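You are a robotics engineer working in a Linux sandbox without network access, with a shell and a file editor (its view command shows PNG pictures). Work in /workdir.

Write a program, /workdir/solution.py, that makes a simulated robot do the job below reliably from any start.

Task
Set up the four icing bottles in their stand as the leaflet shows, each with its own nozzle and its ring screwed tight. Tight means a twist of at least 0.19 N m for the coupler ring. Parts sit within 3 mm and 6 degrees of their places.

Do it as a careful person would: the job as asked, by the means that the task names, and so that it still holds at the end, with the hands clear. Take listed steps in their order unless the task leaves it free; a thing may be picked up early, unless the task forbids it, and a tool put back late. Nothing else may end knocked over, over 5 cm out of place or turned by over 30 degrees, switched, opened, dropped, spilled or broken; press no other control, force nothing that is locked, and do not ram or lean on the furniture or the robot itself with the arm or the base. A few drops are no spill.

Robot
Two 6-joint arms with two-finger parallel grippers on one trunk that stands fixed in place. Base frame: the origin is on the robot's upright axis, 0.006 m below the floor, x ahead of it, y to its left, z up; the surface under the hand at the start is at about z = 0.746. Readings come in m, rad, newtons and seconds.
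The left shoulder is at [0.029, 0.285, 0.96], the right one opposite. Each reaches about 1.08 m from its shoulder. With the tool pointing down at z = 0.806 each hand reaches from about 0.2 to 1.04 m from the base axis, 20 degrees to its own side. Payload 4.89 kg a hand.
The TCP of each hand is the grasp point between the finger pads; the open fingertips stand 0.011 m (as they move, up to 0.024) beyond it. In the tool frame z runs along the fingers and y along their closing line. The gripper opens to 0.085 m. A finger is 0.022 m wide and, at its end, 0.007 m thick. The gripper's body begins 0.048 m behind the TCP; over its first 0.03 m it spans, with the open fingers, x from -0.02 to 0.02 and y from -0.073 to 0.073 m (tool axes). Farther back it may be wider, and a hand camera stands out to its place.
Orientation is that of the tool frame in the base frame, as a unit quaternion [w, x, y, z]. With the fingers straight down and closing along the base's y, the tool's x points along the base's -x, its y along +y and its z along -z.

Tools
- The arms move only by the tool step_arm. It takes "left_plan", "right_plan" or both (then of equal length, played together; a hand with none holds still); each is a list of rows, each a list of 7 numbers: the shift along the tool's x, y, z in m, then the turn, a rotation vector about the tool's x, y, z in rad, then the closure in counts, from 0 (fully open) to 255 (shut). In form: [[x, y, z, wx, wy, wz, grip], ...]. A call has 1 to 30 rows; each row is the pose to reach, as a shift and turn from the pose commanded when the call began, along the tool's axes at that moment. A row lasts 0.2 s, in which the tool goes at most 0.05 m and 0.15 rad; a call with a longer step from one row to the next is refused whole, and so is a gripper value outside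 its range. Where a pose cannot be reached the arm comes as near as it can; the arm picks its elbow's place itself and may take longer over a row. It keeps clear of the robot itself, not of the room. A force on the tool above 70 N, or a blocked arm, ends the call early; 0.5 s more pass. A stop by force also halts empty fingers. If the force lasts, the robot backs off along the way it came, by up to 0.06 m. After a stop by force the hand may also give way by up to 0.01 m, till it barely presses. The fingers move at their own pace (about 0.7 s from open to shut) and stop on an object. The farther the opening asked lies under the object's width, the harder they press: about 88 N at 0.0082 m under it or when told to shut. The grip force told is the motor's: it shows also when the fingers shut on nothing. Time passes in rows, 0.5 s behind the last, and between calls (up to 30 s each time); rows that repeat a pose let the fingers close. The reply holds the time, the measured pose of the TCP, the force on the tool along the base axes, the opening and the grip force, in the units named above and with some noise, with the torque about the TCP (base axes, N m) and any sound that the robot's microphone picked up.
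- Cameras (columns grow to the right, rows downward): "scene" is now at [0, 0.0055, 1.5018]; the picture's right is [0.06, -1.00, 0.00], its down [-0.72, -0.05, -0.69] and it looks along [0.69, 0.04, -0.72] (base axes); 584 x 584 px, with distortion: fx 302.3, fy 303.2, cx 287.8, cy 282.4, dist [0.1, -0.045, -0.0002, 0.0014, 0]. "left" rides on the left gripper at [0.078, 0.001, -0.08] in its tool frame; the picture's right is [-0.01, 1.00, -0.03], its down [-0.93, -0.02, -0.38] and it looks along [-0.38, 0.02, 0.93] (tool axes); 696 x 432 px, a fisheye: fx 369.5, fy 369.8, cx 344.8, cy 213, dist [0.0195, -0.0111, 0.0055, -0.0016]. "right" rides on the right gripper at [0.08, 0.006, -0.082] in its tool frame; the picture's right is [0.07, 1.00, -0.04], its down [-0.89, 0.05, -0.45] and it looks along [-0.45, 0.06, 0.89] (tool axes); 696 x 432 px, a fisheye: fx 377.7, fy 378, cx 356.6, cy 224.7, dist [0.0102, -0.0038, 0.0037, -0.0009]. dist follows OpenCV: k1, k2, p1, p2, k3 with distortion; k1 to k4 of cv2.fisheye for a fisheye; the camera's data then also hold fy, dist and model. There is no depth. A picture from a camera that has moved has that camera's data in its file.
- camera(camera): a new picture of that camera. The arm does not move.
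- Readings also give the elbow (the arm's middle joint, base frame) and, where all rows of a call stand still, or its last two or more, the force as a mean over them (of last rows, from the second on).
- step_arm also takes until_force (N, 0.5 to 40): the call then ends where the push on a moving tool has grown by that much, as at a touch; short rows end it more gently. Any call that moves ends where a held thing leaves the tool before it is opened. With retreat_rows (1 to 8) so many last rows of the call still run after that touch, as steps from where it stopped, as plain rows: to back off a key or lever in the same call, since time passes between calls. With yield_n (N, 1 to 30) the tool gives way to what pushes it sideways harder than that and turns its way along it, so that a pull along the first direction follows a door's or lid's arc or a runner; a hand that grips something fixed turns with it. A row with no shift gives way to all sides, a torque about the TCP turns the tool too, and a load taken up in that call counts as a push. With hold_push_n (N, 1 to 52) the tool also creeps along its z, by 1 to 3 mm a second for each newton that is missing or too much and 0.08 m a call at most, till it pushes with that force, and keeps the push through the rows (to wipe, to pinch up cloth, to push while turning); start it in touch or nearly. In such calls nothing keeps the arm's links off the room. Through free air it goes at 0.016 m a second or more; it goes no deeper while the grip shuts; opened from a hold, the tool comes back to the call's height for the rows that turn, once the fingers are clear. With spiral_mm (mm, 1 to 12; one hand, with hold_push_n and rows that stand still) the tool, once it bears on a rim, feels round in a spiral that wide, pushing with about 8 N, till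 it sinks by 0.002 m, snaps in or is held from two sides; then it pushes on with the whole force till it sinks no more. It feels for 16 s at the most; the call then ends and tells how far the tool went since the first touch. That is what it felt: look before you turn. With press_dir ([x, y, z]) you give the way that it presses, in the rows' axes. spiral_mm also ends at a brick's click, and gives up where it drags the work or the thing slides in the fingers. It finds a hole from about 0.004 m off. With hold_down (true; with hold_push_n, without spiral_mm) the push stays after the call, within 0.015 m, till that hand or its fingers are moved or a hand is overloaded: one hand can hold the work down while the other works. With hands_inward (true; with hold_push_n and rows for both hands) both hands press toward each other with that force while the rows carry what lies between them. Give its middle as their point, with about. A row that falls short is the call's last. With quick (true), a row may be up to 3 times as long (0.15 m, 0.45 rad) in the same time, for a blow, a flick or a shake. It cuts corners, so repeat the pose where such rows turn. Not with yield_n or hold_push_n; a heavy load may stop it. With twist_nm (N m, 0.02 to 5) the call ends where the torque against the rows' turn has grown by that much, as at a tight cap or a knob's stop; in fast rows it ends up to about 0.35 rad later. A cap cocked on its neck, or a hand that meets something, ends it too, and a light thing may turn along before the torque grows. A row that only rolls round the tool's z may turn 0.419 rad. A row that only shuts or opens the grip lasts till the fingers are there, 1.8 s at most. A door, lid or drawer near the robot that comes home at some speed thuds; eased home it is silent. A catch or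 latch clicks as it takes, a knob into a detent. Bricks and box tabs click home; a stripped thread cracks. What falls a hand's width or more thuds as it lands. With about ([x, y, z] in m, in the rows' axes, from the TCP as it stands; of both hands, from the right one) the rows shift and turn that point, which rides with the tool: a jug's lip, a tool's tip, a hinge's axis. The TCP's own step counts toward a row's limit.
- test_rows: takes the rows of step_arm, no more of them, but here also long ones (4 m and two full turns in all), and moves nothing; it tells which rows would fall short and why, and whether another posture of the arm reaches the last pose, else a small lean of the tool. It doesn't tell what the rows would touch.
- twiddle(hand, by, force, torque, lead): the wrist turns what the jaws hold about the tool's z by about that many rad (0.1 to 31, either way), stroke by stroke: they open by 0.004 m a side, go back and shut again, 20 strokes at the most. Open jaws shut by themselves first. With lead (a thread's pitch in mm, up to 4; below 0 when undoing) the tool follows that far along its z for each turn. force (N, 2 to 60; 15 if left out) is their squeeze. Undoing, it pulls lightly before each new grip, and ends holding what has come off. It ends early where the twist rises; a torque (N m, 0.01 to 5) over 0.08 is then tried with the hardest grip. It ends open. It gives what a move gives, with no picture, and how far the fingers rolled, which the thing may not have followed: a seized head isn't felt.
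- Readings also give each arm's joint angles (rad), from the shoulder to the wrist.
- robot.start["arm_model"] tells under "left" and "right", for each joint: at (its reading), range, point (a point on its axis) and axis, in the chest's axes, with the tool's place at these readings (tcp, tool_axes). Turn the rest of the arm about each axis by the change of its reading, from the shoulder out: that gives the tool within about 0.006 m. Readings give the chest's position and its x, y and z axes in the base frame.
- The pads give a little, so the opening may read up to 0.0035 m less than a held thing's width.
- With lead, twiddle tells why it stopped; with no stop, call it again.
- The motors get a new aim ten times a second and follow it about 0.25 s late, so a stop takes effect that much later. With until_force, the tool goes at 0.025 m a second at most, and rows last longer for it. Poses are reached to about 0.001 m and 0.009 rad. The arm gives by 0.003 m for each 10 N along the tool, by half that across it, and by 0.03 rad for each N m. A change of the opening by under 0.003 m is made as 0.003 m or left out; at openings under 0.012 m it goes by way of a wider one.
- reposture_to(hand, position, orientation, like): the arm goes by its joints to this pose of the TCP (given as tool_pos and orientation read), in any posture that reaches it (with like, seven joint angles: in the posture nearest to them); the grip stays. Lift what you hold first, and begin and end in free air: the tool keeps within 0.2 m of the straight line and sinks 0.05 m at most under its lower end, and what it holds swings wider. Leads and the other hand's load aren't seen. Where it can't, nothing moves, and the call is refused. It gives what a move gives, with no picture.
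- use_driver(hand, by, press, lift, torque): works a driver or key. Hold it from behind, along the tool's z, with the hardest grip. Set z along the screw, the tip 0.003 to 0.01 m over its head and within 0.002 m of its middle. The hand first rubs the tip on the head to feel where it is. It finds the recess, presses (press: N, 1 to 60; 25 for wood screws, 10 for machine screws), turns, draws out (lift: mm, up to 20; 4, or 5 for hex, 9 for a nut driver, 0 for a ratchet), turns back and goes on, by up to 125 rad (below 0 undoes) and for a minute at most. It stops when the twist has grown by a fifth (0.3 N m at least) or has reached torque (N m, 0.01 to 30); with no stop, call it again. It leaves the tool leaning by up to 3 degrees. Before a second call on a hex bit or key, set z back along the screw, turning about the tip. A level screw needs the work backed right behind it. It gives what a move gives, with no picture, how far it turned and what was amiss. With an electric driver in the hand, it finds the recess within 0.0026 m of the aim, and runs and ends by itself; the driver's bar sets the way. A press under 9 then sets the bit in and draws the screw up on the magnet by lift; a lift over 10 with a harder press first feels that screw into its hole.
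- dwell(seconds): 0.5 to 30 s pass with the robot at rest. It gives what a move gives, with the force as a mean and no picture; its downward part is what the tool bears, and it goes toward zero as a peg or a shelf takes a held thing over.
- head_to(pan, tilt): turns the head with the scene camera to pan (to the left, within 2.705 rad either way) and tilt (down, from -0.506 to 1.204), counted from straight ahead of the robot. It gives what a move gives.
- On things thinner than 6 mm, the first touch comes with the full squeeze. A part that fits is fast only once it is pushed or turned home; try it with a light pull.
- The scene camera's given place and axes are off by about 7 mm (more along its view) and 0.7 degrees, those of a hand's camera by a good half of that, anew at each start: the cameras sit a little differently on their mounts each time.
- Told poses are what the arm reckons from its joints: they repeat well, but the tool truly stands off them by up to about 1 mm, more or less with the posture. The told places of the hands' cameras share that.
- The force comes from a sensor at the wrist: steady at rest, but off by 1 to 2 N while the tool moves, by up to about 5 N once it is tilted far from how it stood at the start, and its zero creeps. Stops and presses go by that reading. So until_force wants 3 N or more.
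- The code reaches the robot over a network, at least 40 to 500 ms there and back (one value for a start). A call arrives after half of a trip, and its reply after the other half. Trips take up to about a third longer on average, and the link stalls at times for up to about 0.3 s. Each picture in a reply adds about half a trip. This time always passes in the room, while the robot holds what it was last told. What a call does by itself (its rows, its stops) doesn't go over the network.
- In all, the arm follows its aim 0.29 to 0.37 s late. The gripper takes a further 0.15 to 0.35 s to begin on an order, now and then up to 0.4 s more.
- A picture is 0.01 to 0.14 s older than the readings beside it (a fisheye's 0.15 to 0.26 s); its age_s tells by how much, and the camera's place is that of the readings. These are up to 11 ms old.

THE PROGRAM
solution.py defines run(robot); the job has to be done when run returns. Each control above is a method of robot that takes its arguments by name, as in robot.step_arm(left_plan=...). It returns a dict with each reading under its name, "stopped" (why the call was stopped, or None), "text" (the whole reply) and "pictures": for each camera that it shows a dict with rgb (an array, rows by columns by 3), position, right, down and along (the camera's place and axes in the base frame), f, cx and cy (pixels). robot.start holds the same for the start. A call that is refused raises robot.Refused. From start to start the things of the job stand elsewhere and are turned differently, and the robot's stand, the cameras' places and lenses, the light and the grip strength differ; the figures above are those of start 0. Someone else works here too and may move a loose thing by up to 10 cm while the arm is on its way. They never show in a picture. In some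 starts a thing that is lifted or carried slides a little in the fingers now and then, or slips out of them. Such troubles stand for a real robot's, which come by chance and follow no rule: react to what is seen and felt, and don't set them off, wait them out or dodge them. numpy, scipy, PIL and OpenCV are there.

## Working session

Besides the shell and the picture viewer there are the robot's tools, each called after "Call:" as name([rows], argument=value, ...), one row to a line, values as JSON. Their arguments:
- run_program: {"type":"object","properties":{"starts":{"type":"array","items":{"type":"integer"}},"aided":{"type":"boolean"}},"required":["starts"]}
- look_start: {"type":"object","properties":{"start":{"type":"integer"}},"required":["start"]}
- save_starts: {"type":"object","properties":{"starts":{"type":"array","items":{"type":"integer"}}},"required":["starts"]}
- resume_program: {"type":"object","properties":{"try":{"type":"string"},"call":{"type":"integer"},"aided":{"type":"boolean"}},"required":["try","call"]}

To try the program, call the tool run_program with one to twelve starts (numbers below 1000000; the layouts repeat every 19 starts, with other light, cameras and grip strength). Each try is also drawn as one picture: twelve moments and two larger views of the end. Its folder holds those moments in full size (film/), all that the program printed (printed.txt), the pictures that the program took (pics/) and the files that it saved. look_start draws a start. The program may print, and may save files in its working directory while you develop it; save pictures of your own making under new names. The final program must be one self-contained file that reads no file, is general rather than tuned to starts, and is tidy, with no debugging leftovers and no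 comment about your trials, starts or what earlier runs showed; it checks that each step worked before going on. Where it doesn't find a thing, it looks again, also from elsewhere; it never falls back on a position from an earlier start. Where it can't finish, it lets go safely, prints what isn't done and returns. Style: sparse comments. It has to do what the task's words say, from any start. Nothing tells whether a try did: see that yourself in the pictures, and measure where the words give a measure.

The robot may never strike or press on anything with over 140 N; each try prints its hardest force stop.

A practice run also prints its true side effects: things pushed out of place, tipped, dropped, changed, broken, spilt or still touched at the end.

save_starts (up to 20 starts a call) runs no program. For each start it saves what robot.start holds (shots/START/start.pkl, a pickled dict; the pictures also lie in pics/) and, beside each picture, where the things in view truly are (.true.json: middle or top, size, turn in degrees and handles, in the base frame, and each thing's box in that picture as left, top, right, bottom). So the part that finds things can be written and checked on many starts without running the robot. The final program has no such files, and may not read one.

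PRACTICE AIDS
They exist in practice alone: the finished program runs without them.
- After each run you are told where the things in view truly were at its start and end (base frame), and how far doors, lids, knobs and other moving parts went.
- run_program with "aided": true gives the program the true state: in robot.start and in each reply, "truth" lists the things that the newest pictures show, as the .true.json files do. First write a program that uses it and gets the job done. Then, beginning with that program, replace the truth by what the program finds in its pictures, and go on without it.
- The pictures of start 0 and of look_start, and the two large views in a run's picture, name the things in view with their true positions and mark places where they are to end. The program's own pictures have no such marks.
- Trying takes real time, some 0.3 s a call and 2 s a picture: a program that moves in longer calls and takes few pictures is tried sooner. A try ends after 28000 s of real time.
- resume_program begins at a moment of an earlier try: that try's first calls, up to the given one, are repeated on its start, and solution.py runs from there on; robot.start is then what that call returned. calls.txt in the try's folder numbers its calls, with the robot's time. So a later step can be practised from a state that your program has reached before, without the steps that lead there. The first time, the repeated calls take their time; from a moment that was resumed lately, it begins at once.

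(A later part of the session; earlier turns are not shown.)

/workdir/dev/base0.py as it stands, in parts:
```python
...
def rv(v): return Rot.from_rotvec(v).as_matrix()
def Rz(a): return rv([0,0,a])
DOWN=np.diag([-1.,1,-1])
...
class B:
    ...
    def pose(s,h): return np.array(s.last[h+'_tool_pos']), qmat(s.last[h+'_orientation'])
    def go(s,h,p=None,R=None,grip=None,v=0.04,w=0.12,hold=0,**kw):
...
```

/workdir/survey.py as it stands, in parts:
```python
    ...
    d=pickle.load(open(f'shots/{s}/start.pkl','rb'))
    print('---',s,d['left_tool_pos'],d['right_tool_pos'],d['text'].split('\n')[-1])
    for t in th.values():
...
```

View /workdir/v/a.png

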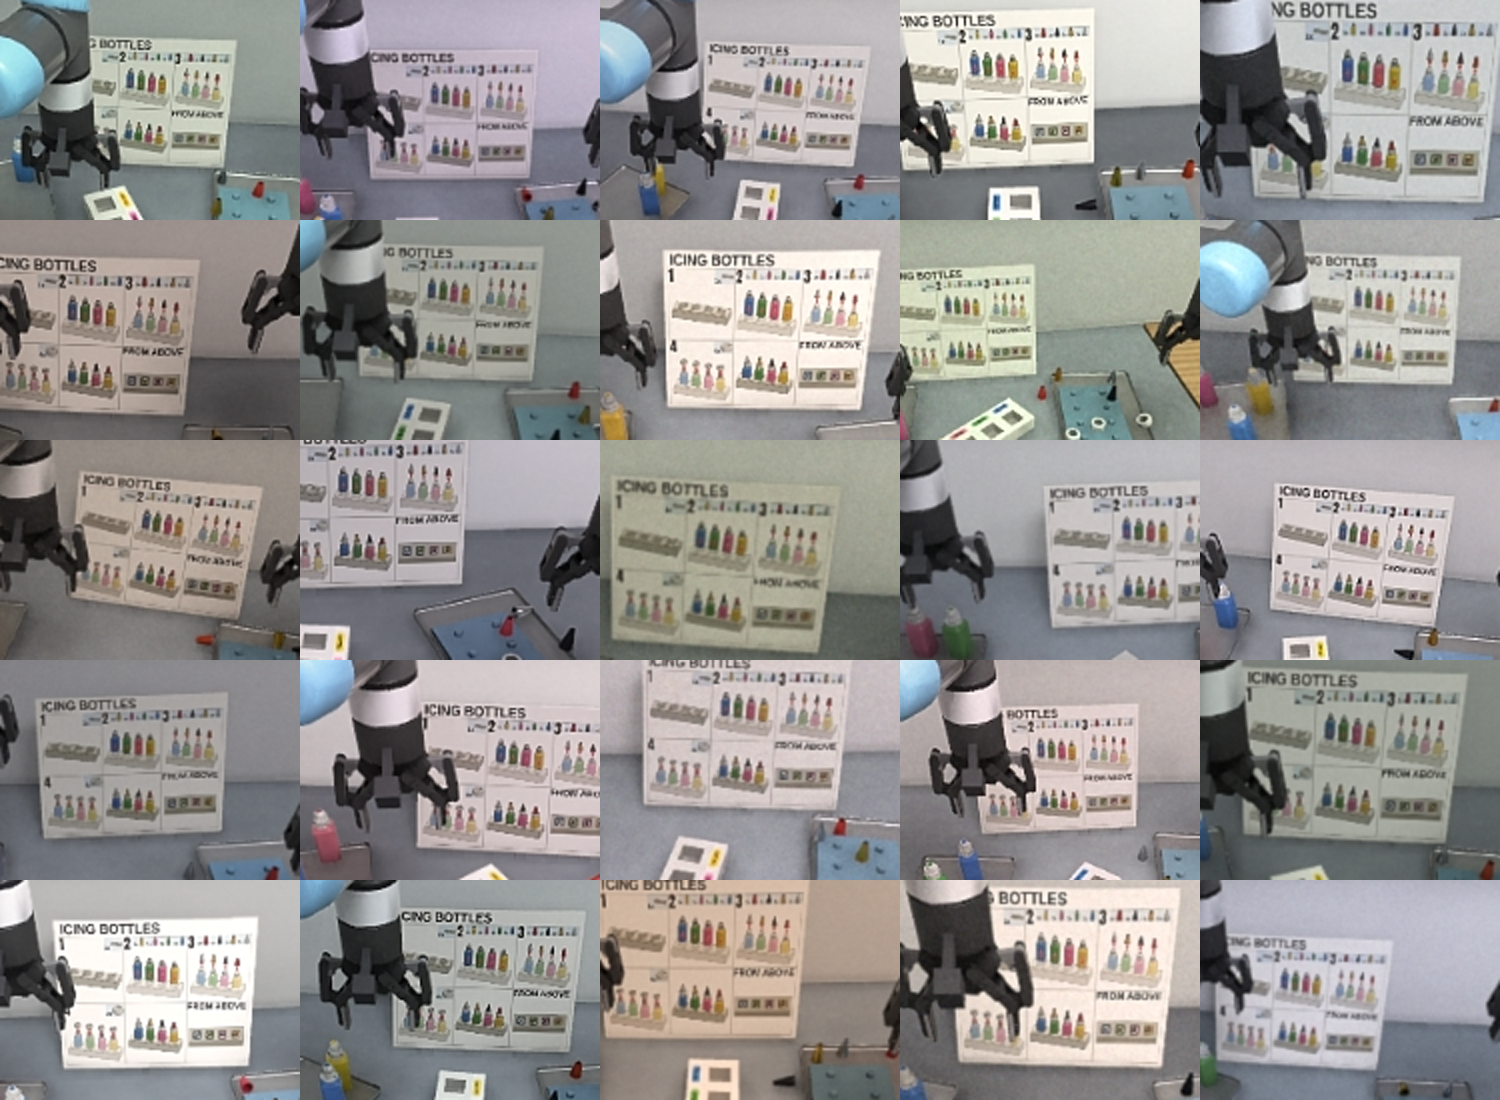

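```bash
cd /workdir
cat dev/base0.py > solution.py; cat >> solution.py <<'E'
def run(robot):
    b=B(robot)
    recs=[]
    def shot(h,tag):
        r=robot.camera(camera=h)
        recs.append(dict(tag=tag,hand=h,pic=r['pictures'][h],truth=r['truth'],last={k:v for k,v in b.last.items() if k not in('pictures','truth')}))
        pickle.dump(recs,open('recs.pkl','wb'))
    def look(h,target,yaw,tilt,dist,tag,roll=0):
        R=Rz(yaw)@rv([0,-tilt,0])@rv([roll,0,0])@DOWN
        al=R@np.array([-0.4,0,0.917])
        p=np.array(target)-al*dist-R@np.array([0.078,0,-0.08])
        r=b.go(h,p,R,hold=2)
        if r['stopped']: print(tag,r['stopped'])
        shot(h,tag)
    T={t['name']:t for t in robot.start['truth']}
    c=np.array(T['bottle stand']['centre'])+[0,0,0.02]
    b.go('left',[0.55,0.45,1.1])
    for yaw,tilt,d,roll in [(0,-0.3,0.33,0),(0,0.2,0.28,0),(0.8,-0.2,0.25,0),(1.57,-0.35,0.25,0),(1.57,0.2,0.25,0),(2.3,-0.2,0.25,0),(1.0,0,0.25,0.4),(-0.7,-0.2,0.25,0),(-1.5,-0.3,0.25,0),(-1.5,0.1,0.22,0),(0,-0.4,0.25,0)]:
        look('right',c,yaw,tilt,d,'stand',roll)
    for n in ['star icing nozzle','petal icing nozzle','drop icing nozzle','round icing nozzle']:
        p=np.array(T[n]['centre'])
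        b.go('right',b.pose('right')[0]+[0,0,0.05])
        look('right',p,0,-0.35,0.16,n)
        look('right',p+[0,0,0.01],0,0.5,0.145,n)
    p=np.array([0.498, -0.349, 0.754])
    b.go('right',b.pose('right')[0]+[0,0,0.05])
    look('right',p,0,-0.4,0.16,'ring')
    look('right',p,0,0.1,0.14,'ring')
    look('right',p+[0,0,0.01],0,0.6,0.145,'ring')
    b.go('right',[0.55,-0.35,1.0],DOWN)
    for yaw,tilt,d in [(0,-0.3,0.33),(-0.8,0.2,0.25),(-1.57,-0.35,0.25),(0.7,-0.2,0.25),(1.5,-0.3,0.25),(0,0.2,0.28)]:
        look('left',c,yaw,tilt,d,'stand')
    b.go('left',[0.5,0.3,1.05],DOWN)
    p=np.array(T['green icing bottle']['centre'])
    look('left',p+[0,0,0.05],0,-0.4,0.17,'bottle')
    look('left',p+[0,0,0.04],0,0.3,0.16,'bottle')
    look('left',p+[0,0,0.04],0,1.0,0.15,'bottle')
    look('left',p+[0,0,0.01],0.52,0.9,0.18,'bottle')
    b.go('left',[0.45,0.3,1.05])
    b.go('left',[0.5,0.25,1.05],DOWN)
    b.go('right',[0.6,-0.1,1.0],Rz(0.75)@DOWN)
    look('left',[0.6,-0.1,1.04],-0.82,1.16,0.25,'grip')
    for g in [0,40,80,120,160,200,230,255]:
        r=b.go('right',grip=g,hold=5); print(g,r['right_grip_width'])
        if g in (80,120,160,200,255):
            shot('left','grip%d'%g)
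        shot('right','own%d'%g)
    b.go('right',R=Rz(0.75-1.57)@DOWN,grip=120,hold=2); shot('left','gripside')
    b.go('right',R=Rz(0.75+1.57)@DOWN,grip=120,hold=2); shot('left','gripside')
E
```

```text
(no output)
```

Call:
run_program(starts=[0], aided=true)

```text
start 0: the program ran to its end; ended at 181 s after 102 calls; force stops 0; side effects: none; picture: runs/005_start0/film.png
truly, at the start (base frame, m): bottle stand middle [0.489, -0.035, 0.766], turned -175.0 degrees; blue icing bottle middle [0.58, 0.332, 0.81], turned -76.0 degrees; green icing bottle middle [0.538, 0.391, 0.81], turned -150.0 degrees; pink icing bottle middle [0.729, 0.389, 0.81], turned 75.0 degrees; yellow icing bottle middle [0.749, 0.272, 0.81], turned 98.0 degrees; round icing nozzle middle [0.538, -0.168, 0.767], turned -40.0 degrees; star icing nozzle middle [0.664, -0.17, 0.78], turned 157.0 degrees; petal icing nozzle middle [0.684, -0.246, 0.782], turned 176.0 degrees; drop icing nozzle middle [0.757, -0.36, 0.768], turned -145.0 degrees; coupler ring middle [0.513, -0.213, 0.768], turned -108.0 degrees; coupler ring middle [0.498, -0.349, 0.754], turned -82.0 degrees; coupler ring middle [0.603, -0.371, 0.758], turned -98.0 degrees; coupler ring middle [0.59, -0.301, 0.768], turned 13.0 degrees; nozzle pan middle [0.678, -0.276, 0.757], turned -79.0 degrees; bottle pan middle [0.663, 0.345, 0.753], turned -82.0 degrees
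truly, at the end (base frame, m): bottle stand middle [0.489, -0.035, 0.766], turned -175.0 degrees; blue icing bottle middle [0.58, 0.332, 0.81], turned -76.0 degrees; pink icing bottle middle [0.729, 0.389, 0.81], turned 75.0 degrees; yellow icing bottle middle [0.749, 0.272, 0.81], turned 98.0 degrees; round icing nozzle middle [0.538, -0.168, 0.767], turned -40.0 degrees; star icing nozzle middle [0.664, -0.17, 0.78], turned 157.0 degrees; petal icing nozzle middle [0.684, -0.246, 0.782], turned 176.0 degrees; drop icing nozzle middle [0.757, -0.36, 0.768], turned -145.0 degrees; coupler ring middle [0.513, -0.213, 0.768], turned -108.0 degrees; coupler ring middle [0.498, -0.349, 0.754], turned -82.0 degrees; coupler ring middle [0.603, -0.371, 0.758], turned -98.0 degrees; coupler ring middle [0.59, -0.301, 0.768], turned 13.0 degrees; nozzle pan middle [0.678, -0.276, 0.757], turned -79.0 degrees; leaflet middle [0.968, -0.022, 0.879], turned -88.0 degrees
0 0.0851
40 0.0723
80 0.0584
120 0.0452
160 0.0323
200 0.0182
230 0.0083
255 0.0
```

```bash
cd /workdir; python3 - <<'E'
import pickle,cv2,numpy as np
R=pickle.load(open('runs/005_start0/recs.pkl','rb'))
print([(i,r['tag']) for i,r in enumerate(R)])
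def crop(r,s=100,z=2):
    im=r['pic']['rgb'][::-1,::-1,::-1]; h,w=im.shape[:2]
    return cv2.resize(im[h//2-s:h//2+s,w//2-s:w//2+s],None,fx=z,fy=z,interpolation=cv2.INTER_CUBIC)
g=[crop(r,90) for r in R[11:22]]+[crop(R[28],90),crop(R[29],90),crop(R[30],90),crop(R[31],90)]
cv2.imwrite('v/a.png',np.vstack([np.hstack(g[i:i+5]) for i in range(0,15,5)]))
g=[r['pic']['rgb'][::-1,::-1,::-1] for r in R if r['tag'] in('grip','grip120','grip200','gripside','own160')]
cv2.imwrite('v/b.png',np.vstack([np.hstack(g[i:i+2]) for i in range(0,6,2)]))
E
```

```text
[(0, 'stand'), (1, 'stand'), (2, 'stand'), (3, 'stand'), (4, 'stand'), (5, 'stand'), (6, 'stand'), (7, 'stand'), (8, 'stand'), (9, 'stand'), (10, 'stand'), (11, 'star icing nozzle'), (12, 'star icing nozzle'), (13, 'petal icing nozzle'), (14, 'petal icing nozzle'), (15, 'drop icing nozzle'), (16, 'drop icing nozzle'), (17, 'round icing nozzle'), (18, 'round icing nozzle'), (19, 'ring'), (20, 'ring'), (21, 'ring'), (22, 'stand'), (23, 'stand'), (24, 'stand'), (25, 'stand'), (26, 'stand'), (27, 'stand'), (28, 'bottle'), (29, 'bottle'), (30, 'bottle'), (31, 'bottle'), (32, 'grip'), (33, 'own0'), (34, 'own40'), (35, 'grip80'), (36, 'own80'), (37, 'grip120'), (38, 'own120'), (39, 'grip160'), (40, 'own160'), (41, 'grip200'), (42, 'own200'), (43, 'own230'), (44, 'grip255'), (45, 'own255'), (46, 'gripside'), (47, 'gripside')]
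```

View /workdir/v/a.png

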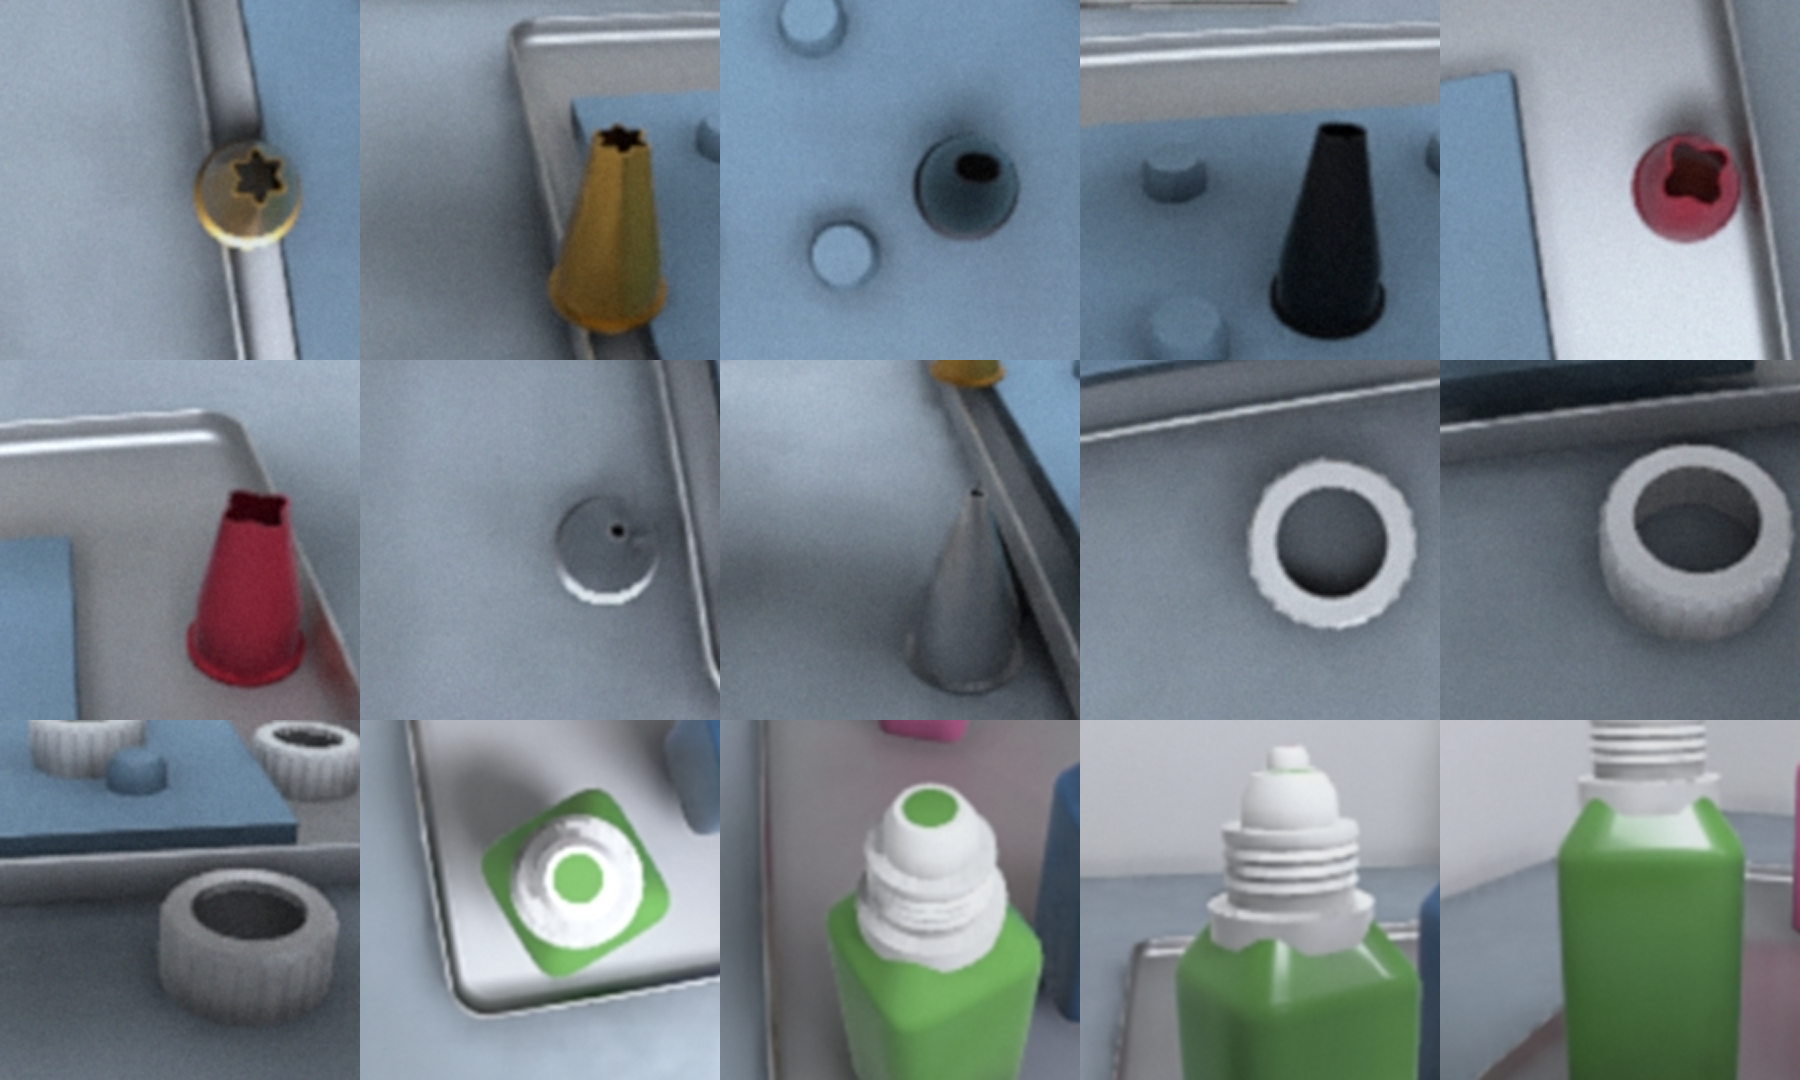

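View /workdir/v/b.png

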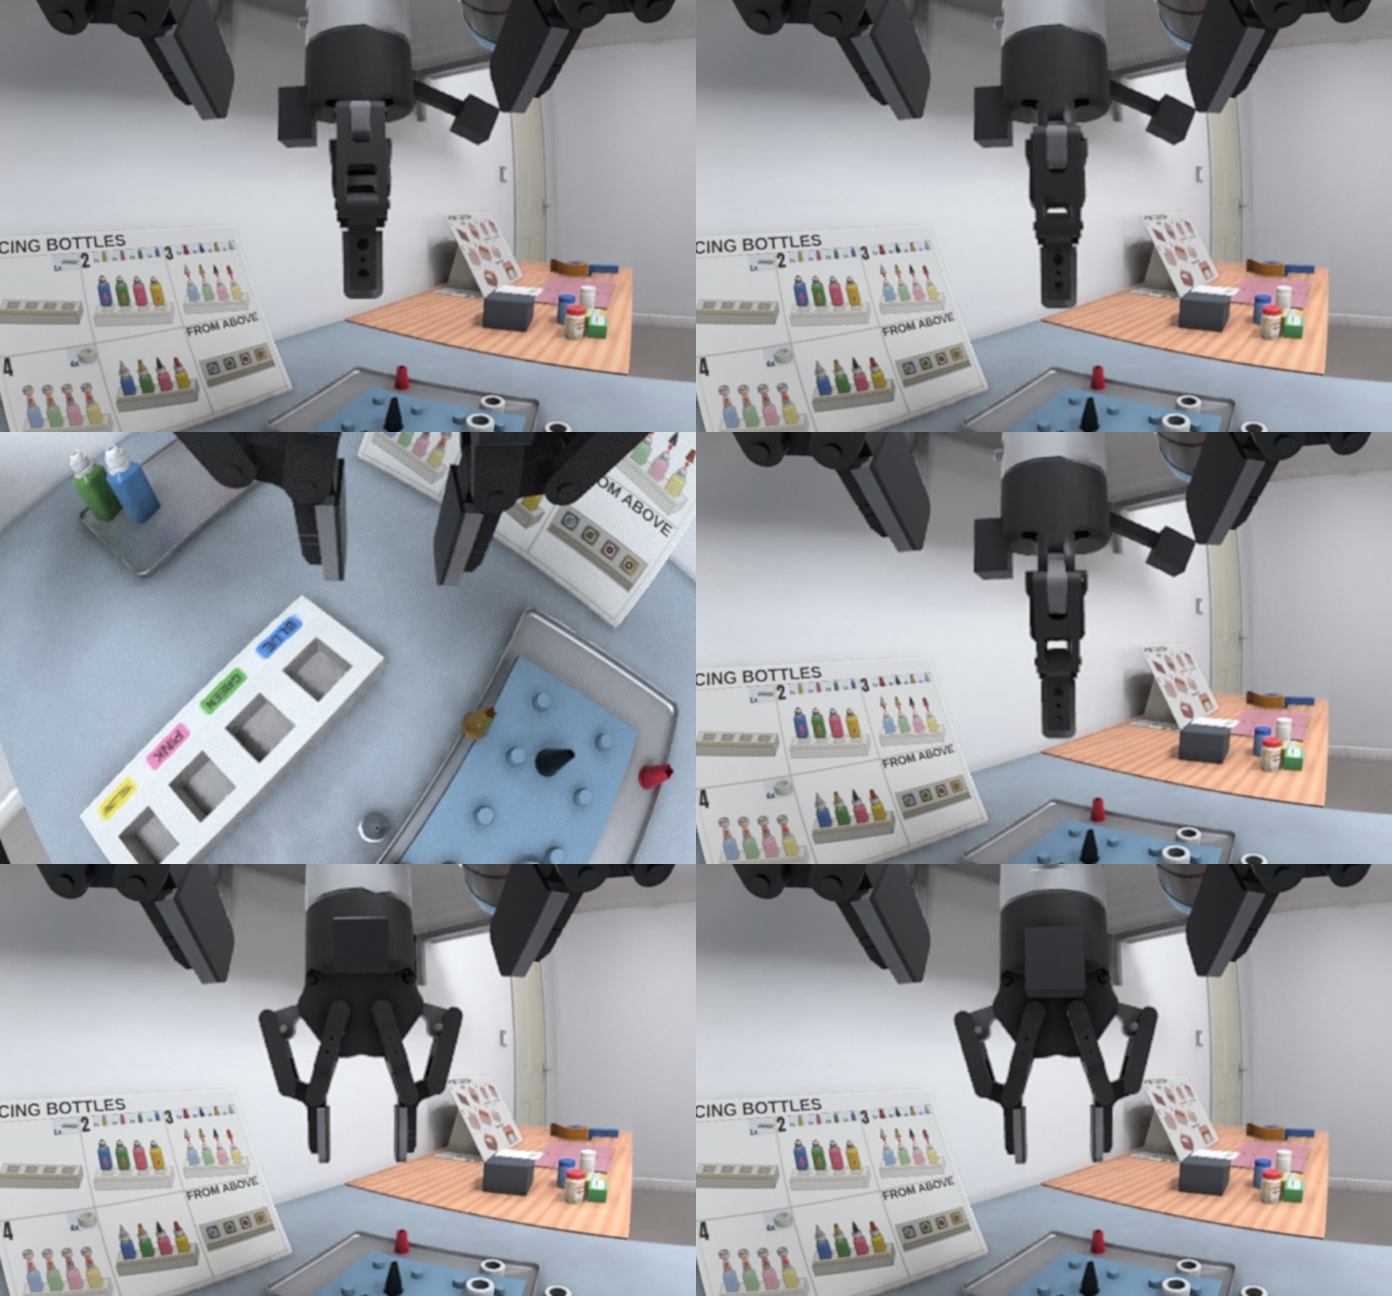

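```bash
cd /workdir; cat > dev/p1_core.py <<'E'
"""Sets up four icing bottles: bottles into the stand, nozzles on, rings screwed tight."""
import itertools

import cv2
import numpy as np
from scipy.spatial.transform import Rotation

UP = np.array([0.0, 0.0, 1.0])
DOWN = np.diag([-1.0, 1.0, -1.0])


def vec(*values):
    return np.array(values, float)


def norm(v):
    return np.linalg.norm(v, axis=-1)


def unit(v):
    return v / np.maximum(norm(v), 1e-12)[..., None]


def turn(rotvec):
    return cv2.Rodrigues(np.asarray(rotvec, float))[0]


def rotvec(R):
    return Rotation.from_matrix(R).as_rotvec()


def yawed(angle):
    return turn(UP * angle)


def heading(v):
    return np.arctan2(v[1], v[0])


def level(angle):
    return vec(np.cos(angle), np.sin(angle), 0)


def wrap(angle, period=2 * np.pi):
    return (angle + period / 2) % period - period / 2


def between(a, b):
    return np.arctan2(norm(np.cross(a, b)), a @ b)


def swing(a, b):
    """The shortest rotation that takes direction a to direction b."""
    cross = np.cross(a, b)
    if norm(cross) < 1e-9:
        return np.eye(3) if a @ b > 0 else turn(np.pi * frame_along(a)[:, 0])
    return turn(unit(cross) * between(a, b))


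def frame_along(axis):
    x = unit(np.cross(np.eye(3)[np.argmin(np.abs(axis))], axis))
    return np.stack([x, np.cross(axis, x), axis], 1)


class View:
    """A picture and its camera. `mount` is the camera's shared correction: shift and turn in its own axes."""

    def __init__(self, picture, mount):
        self.rgb = np.ascontiguousarray(picture["rgb"])
        self.image = cv2.GaussianBlur(self.rgb.astype(np.float32), (0, 0), 0.8)
        self.size = vec(self.rgb.shape[1], self.rgb.shape[0])
        self.told_eye = np.array(picture["position"], float)
        u, _, vt = np.linalg.svd(np.stack([picture[k] for k in ("right", "down", "along")], 1))
        self.told_axes = u @ vt
        self.f = vec(picture["f"], picture.get("fy", picture["f"]))
        self.c = vec(picture["cx"], picture["cy"])
        self.dist = np.array(picture.get("dist", np.zeros(5)), float)
        self.fisheye = picture.get("model") == "fisheye"
        self.mount = mount
        self.free = np.ones(self.rgb.shape[:2], bool)

    @property
    def eye(self):
        return self.told_eye + self.told_axes @ self.mount[:3]

    @property
    def axes(self):
        return self.told_axes @ turn(self.mount[3:])

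    def project(self, points):
        q = (points - self.eye) @ self.axes
        x, y, z = q[..., 0], q[..., 1], q[..., 2]
        k = self.dist
        if self.fisheye:
            r = np.maximum(np.hypot(x, y), 1e-9)
            t = np.minimum(np.arctan2(r, z), 1.5)
            t2 = t * t
            scale = t * (1 + t2 * (k[0] + t2 * (k[1] + t2 * (k[2] + t2 * k[3])))) / r
            x, y = x * scale, y * scale
        else:
            x, y = x / np.maximum(z, 1e-3), y / np.maximum(z, 1e-3)
            r2 = np.minimum(x * x + y * y, 2.5)
            scale = 1 + r2 * (k[0] + r2 * (k[1] + r2 * k[4]))
            x, y = (x * scale + 2 * k[2] * x * y + k[3] * (r2 + 2 * x * x),
                    y * scale + k[2] * (r2 + 2 * y * y) + 2 * k[3] * x * y)
        return np.stack([x, y], -1) * self.f + self.c

    def rays(self, pixels):
        m = (np.asarray(pixels, float) - self.c) / self.f
        k = self.dist
        r = np.maximum(norm(m), 1e-9)
        t = r.copy()
        for _ in range(8):
            t2 = t * t
            if self.fisheye:
                t = r / (1 + t2 * (k[0] + t2 * (k[1] + t2 * (k[2] + t2 * k[3]))))
            else:
                t2 = np.minimum(t2, 2.5)
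                t = r / (1 + t2 * (k[0] + t2 * (k[1] + t2 * k[4])))
        if not self.fisheye:
            t = np.arctan(t)
        return np.concatenate([m * (np.sin(t) / r)[..., None], np.cos(t)[..., None]], -1) @ self.axes.T

    def on_plane(self, pixels, z):
        d = self.rays(pixels)
        return self.eye + d * ((z - self.eye[2]) / np.minimum(d[..., 2], -1e-3))[..., None]

    def shows(self, pixels, margin=3):
        inside = np.all((pixels >= margin) & (pixels <= self.size - 1 - margin), -1)
        u = np.clip(pixels, 0, self.size - 1).astype(int)
        return inside & self.free[u[..., 1], u[..., 0]]

    def sample(self, pixels, image=None):
        image = self.image if image is None else image
        flat = np.asarray(pixels, np.float32).reshape(-1, 2)
        padded = np.zeros((-(-max(len(flat), 1) // 1024) * 1024, 2), np.float32)
        padded[:len(flat)] = flat
        out = cv2.remap(image, padded.reshape(-1, 1024, 2), None, cv2.INTER_LINEAR, borderMode=cv2.BORDER_REPLICATE)
        return out.reshape(len(padded), -1)[:len(flat)].reshape(np.shape(pixels)[:-1] + image.shape[2:])
E
cat > t1.py <<'E'
exec(open('dev/p1_core.py').read())
import pickle
R=pickle.load(open('runs/005_start0/recs.pkl','rb'))
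v=View(R[3]['pic'],np.zeros(6))
c=vec(0.489,-0.035,0.786); Q=yawed(np.radians(-175))
xs,ys=np.meshgrid(np.arange(-0.17,0.17,0.00025),np.arange(0.07,-0.07,-0.00025))
P=c+np.stack([xs,ys,0*xs],-1)@Q.T
im=v.sample(v.project(P)).astype(np.uint8)
for k in range(-17,17):
    x=int((k*0.01+0.17)/0.00025); cv2.line(im,(x,0),(x,12 if k%5 else 30),(255,0,0),1)
for k in range(-7,7):
    y=int((0.07-k*0.01)/0.00025); cv2.line(im,(0,y),(12 if k%5 else 30,y),(255,0,0),1)
cv2.imwrite('v/a.png',im[...,::-1])
E
python3 t1.py
```

```text
(no output)
```

View /workdir/v/a.png

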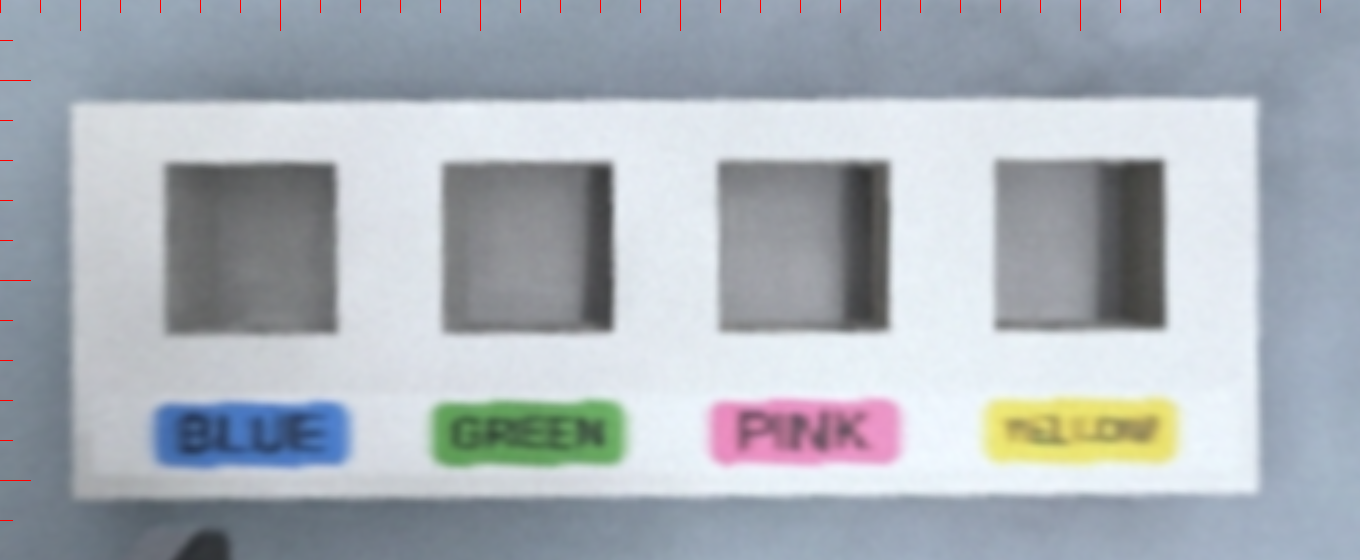

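```bash
cd /workdir; cat > dev/p2_fit.py <<'E'


# Edge fitting. An outline is (points, tangents, sign, used): the thing lies to the left of the tangent as the
# camera sees it; sign is 1 where it is the brighter side, -1 where it is the darker one, 0 where either may be.

def outline_pixels(view, points, tangents):
    pixels = view.project(points)
    along = unit(view.project(points + 1e-4 * tangents) - pixels)
    return pixels, np.stack([along[..., 1], -along[..., 0]], -1)


def edge_strength(step, sign):
    return np.where(sign == 0, norm(step) / np.sqrt(3), sign * step.mean(-1))


def find_edges(view, pixels, normals, sign, reach):
    """Offset of the best edge along each normal, and its strength."""
    offsets = np.arange(-reach - 1.5, reach + 1.6, 0.5)
    line = pixels[:, None] + offsets[:, None] * normals[:, None]
    side = 1.2 * np.stack([-normals[:, 1], normals[:, 0]], -1)[:, None]
    profile = (view.sample(line) + view.sample(line + side) + view.sample(line - side)) / 3
    strength = edge_strength(profile[:, 4:] - profile[:, :-4], sign[:, None])
    inner = strength[:, 1:-1]
    peak = (inner >= strength[:, :-2]) & (inner > strength[:, 2:]) & (inner > 0)
    merit = np.where(peak, np.sqrt(np.maximum(inner, 0)) * np.exp(-0.5 * (offsets[3:-3] / reach) ** 2), 0)
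    best, i = merit.argmax(1), np.arange(len(pixels))
    a, b, c = (strength[i, best + k] for k in range(3))
    shift = np.clip(0.5 * (a - c) / np.minimum(a - 2 * b + c, -1e-6), -0.5, 0.5)
    return offsets[3:-3][best] + 0.5 * shift, np.where(merit[i, best] > 0, b, 0)


def fit_edges(outlines, start, sigma, reaches, faint=8.0, centre=None):
    """Adjusts parameters till outlines(x), a list of (view, outline), lies on edges; also gives each view's support."""
    x, sigma = np.array(start, float), np.asarray(sigma, float)
    centre = x.copy() if centre is None else centre
    for reach in reaches:
        seen, normals, offsets, weights = [], [], [], []
        for view, (points, tangents, sign, used) in outlines(x):
            pixels, normal = outline_pixels(view, points, tangents)
            offset, strength = find_edges(view, pixels, normal, sign, reach)
            ok = used & view.shows(pixels)
            seen.append((pixels, ok, offset, strength))
            normals.append(normal)
            offsets.append(offset)
            weights.append(ok * np.clip(strength / faint - 0.25, 0, 1) ** 2)
        normals, offsets, weights = map(np.concatenate, (normals, offsets, weights))
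        here = np.concatenate([s[0] for s in seen])
        J = np.empty((len(here), len(x)))
        for k, step in enumerate(np.diag(sigma * 1e-2)):
            moved = np.concatenate([view.project(o[0]) for view, o in outlines(x + step)])
            J[:, k] = ((moved - here) * normals).sum(1) * 100
        delta, width = np.zeros(len(x)), max(0.7, 0.4 * reach)
        for _ in range(6):
            w = weights / (1 + ((offsets - J @ delta) / width) ** 2) ** 2
            delta = np.linalg.solve((J.T * w) @ J + np.eye(len(x)), (J.T * w) @ offsets + (centre - x) / sigma)
        x = x + delta * sigma
    support = [(((np.abs(offset) < 1.2) & (strength > faint / 2) & ok).sum(), ok.sum()) for _, ok, offset, strength in seen]
    outlines(x)
    return x, np.array(support)


def polygon_outline(corners, spacing, inset):
    points, tangents = [], []
    for a, b in zip(corners, np.roll(corners, -1, 0)):
        length = norm(b - a)
        s = np.linspace(inset, length - inset, int(length / spacing) + 1)
        points.append(a + s[:, None] * unit(b - a))
        tangents.append(np.tile(unit(b - a), (len(s), 1)))
    return np.vstack(points), np.vstack(tangents)


def rectangle(x, y, half_x, half_y):
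    return vec(x, y, 0) + vec([-1, -1, 0], [1, -1, 0], [1, 1, 0], [-1, 1, 0]) * vec(half_x, half_y, 0)
E
cat > dv.py <<'E'
import pickle,glob
for f in sorted(glob.glob('/workdir/dev/p[0-9]_*.py')): exec(open(f).read())
def draw(view,outs,z=2,crop=None,col=(255,0,0)):
    im=cv2.resize(view.rgb,None,fx=z,fy=z,interpolation=cv2.INTER_CUBIC)
    for o in outs:
        P=o[0][o[3]] if isinstance(o,tuple) else o
        for u in view.project(P):
            cv2.circle(im,tuple(np.round(((u+.5)*z-.5)*4).astype(int).tolist()),3,col,-1,cv2.LINE_AA,2)
    if crop is not None:
        c,s=crop; u=((view.project(np.array(c))+.5)*z).astype(int); s=s*z
        im=cv2.copyMakeBorder(im,s,s,s,s,cv2.BORDER_CONSTANT); u=np.clip(u,0,view.size.astype(int)*z-1); im=im[u[1]:u[1]+2*s,u[0]:u[0]+2*s]
    return im[::-1,::-1] if view.fisheye else im
def sheet(ims,n,name='v/a.png'):
    ims=list(ims)
    while len(ims)%n: ims.append(ims[0]*0)
    cv2.imwrite(name,np.vstack([np.hstack(ims[i:i+n]) for i in range(0,len(ims),n)])[...,::-1])
np.set_printoptions(precision=4,suppress=True,linewidth=170)
E
cat > t1.py <<'E'
from dv import *
R=pickle.load(open('runs/005_start0/recs.pkl','rb'))
def run(h,idx):
    mount=np.zeros(6)
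    V=[View(R[i]['pic'],mount) for i in idx]
    def outl(x):
        mount[:]=x[4:10]
        g=x[10:]
        def po(c,n):
            P=[];T=[]
            for a,b,m in zip(c,np.roll(c,-1,0),n):
                s=np.linspace(.1,.9,m)[:,None];P.append(a+s*(b-a));T.append(np.tile(unit(b-a),(m,1)))
            return np.vstack(P),np.vstack(T)
        parts=[po(rectangle(0,0,0.15+g[0],0.05+g[1]),(30,10,30,10))]+[po(rectangle((k-1.5)*(0.07+g[2]),0.013+g[3],0.02175+g[4],0.02175+g[4])[::-1],(8,)*4) for k in range(4)]
        P=np.vstack([p[0] for p in parts]);T=np.vstack([p[1] for p in parts])
        Q=yawed(x[3]); o=(x[:3]+P@Q.T,T@Q.T,np.ones(len(P)),np.ones(len(P),bool))
        return [(v,o) for v in V]
    x0=np.r_[0.489,-0.035,0.786,np.radians(-175),np.zeros(6),np.zeros(5)]
    x,s=fit_edges(outl,x0,[.01]*3+[.02]+[.003]*3+[.007]*3+[.001]*5,(12,12,8,5,3,2,2))
    print(h,x[:3],np.degrees(x[3]),x[4:7]*1000,np.degrees(x[7:10]),x[10:]*1000,(s[:,0]/s[:,1]).round(2))
    res=[]
    for v,o in outl(x):
        p,n=outline_pixels(v,o[0],o[1]); off,st=find_edges(v,p,n,o[2],2); ok=v.shows(p)&(st>8)
        res.append(np.median(np.abs(off[ok])))
    print(np.round(res,2))
    return V,outl(x),x
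V,o,x=run('right',range(11)); np.save('v/mr.npy',x[4:10])
run('right',[0,3,8]);run('right',[1,4,6]);run('right',[2,5,7,9,10])
V,o,x=run('left',range(22,28)); np.save('v/ml.npy',x[4:10])
run('left',[22,23,25]);run('left',[24,26,27])
E
python3 t1.py
```

```text
right [ 0.4898 -0.0346  0.7862] -175.04265411302424 [ 1.8248 -4.5972 -4.6667] [-0.1367  0.2281  0.2984] [ 0.5436  0.3052  0.1445  0.034  -0.0558] [1.   1.   0.98 1.   1.   0.97 0.95 0.96 1.   1.   1.  ]
[0.17 0.13 0.18 0.12 0.21 0.13 0.16 0.29 0.24 0.25 0.14]
right [ 0.4898 -0.0348  0.7831] -174.80836256627268 [ 2.3982 -4.9034 -1.029 ] [-0.0577  0.0946  0.0447] [ 0.2824  0.2285  0.0162  0.0073 -0.0863] [1. 1. 1.]
[0.16 0.12 0.15]
right [ 0.4899 -0.0345  0.7867] -174.87681916475856 [ 1.0222 -4.3092 -2.9099] [-0.1392  0.3795  0.2277] [-0.562  -0.0841 -0.401  -0.0152 -0.2282] [1.   1.   0.95]
[0.12 0.14 0.09]
right [ 0.4899 -0.0345  0.7867] -174.99287660485632 [ 2.1259 -4.36   -4.4707] [-0.1148  0.1617  0.2215] [ 0.0757  0.164  -0.0589 -0.0156 -0.1139] [0.98 0.97 0.96 1.   1.  ]
[0.15 0.13 0.18 0.22 0.17]
left [ 0.4897 -0.0348  0.7859] -174.92116380937927 [ 0.9159 -1.5192  3.4729] [ 0.2628  0.229  -0.0362] [ 0.5238  0.35    0.1354 -0.0046 -0.0759] [1.   1.   1.   0.99 1.   1.  ]
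[0.19 0.12 0.14 0.08 0.14 0.16]
left [ 0.4897 -0.0345  0.7864] -174.7984823951114 [ 1.0498 -1.1849  2.9397] [ 0.2908  0.262  -0.1636] [ 0.4459  0.3345  0.1094 -0.0109 -0.1074] [1.   1.   0.99]
[0.17 0.08 0.09]
left [ 0.4897 -0.0348  0.7861] -175.0514053660746 [ 1.0924 -1.3942  3.1965] [0.2851 0.1893 0.1106] [ 0.6167  0.363   0.1662  0.0004 -0.049 ] [1. 1. 1.]
[0.14 0.13 0.14]
```

```bash
cd /workdir; cat > t2.py <<'E'
from dv import *
R=pickle.load(open('runs/005_start0/recs.pkl','rb'))
mr=np.load('v/mr.npy');ml=np.load('v/ml.npy')
def rect(v,c,w,h0,h1,res=0.0001,side=None):
    d=v.eye-c; d[2]=0; s=np.cross(UP,unit(d)) if side is None else side
    xs,zs=np.meshgrid(np.arange(-w,w,res),np.arange(h1,h0,-res))
    im=v.sample(v.project(c+xs[...,None]*s+zs[...,None]*UP)).astype(np.uint8).copy()
    for k in range(int(h0*200)+1,int(h1*200)+1):
        y=int((h1-k*0.005)/res); cv2.line(im,(0,y),(14,y),(255,0,0),1)
        if k%2==0: cv2.putText(im,str(k*5),(15,y+4),0,0.4,(255,0,0))
    for k in range(-int(w*200),int(w*200)+1):
        x=int((w+k*0.005)/res); cv2.line(im,(x,0),(x,20 if k%2==0 else 10),(255,0,0),1)
    return im
c=vec(0.5385,0.391,0.75)
a=rect(View(R[30]['pic'],ml),c,0.03,0.07,0.13)
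b=rect(View(R[31]['pic'],ml),c,0.03,0.07,0.13)
sheet([a,b],2)
V=View(R[46]['pic'],ml); l=R[46]['last']; p=np.array(l['right_tool_pos']); q=l['right_orientation']; Q=Rotation.from_quat(q[1:]+q[:1]).as_matrix()
a=rect(V,p,0.1,-0.04,0.16,0.0003,Q[:,1])
V=View(R[37]['pic'],ml); l=R[37]['last']; p=np.array(l['right_tool_pos']); q=l['right_orientation']; Q=Rotation.from_quat(q[1:]+q[:1]).as_matrix()
b=rect(V,p,0.1,-0.04,0.16,0.0003,Q[:,0])
sheet([a,b],2,'v/b.png')
E
python3 t2.py
```

```text
(no output)
```

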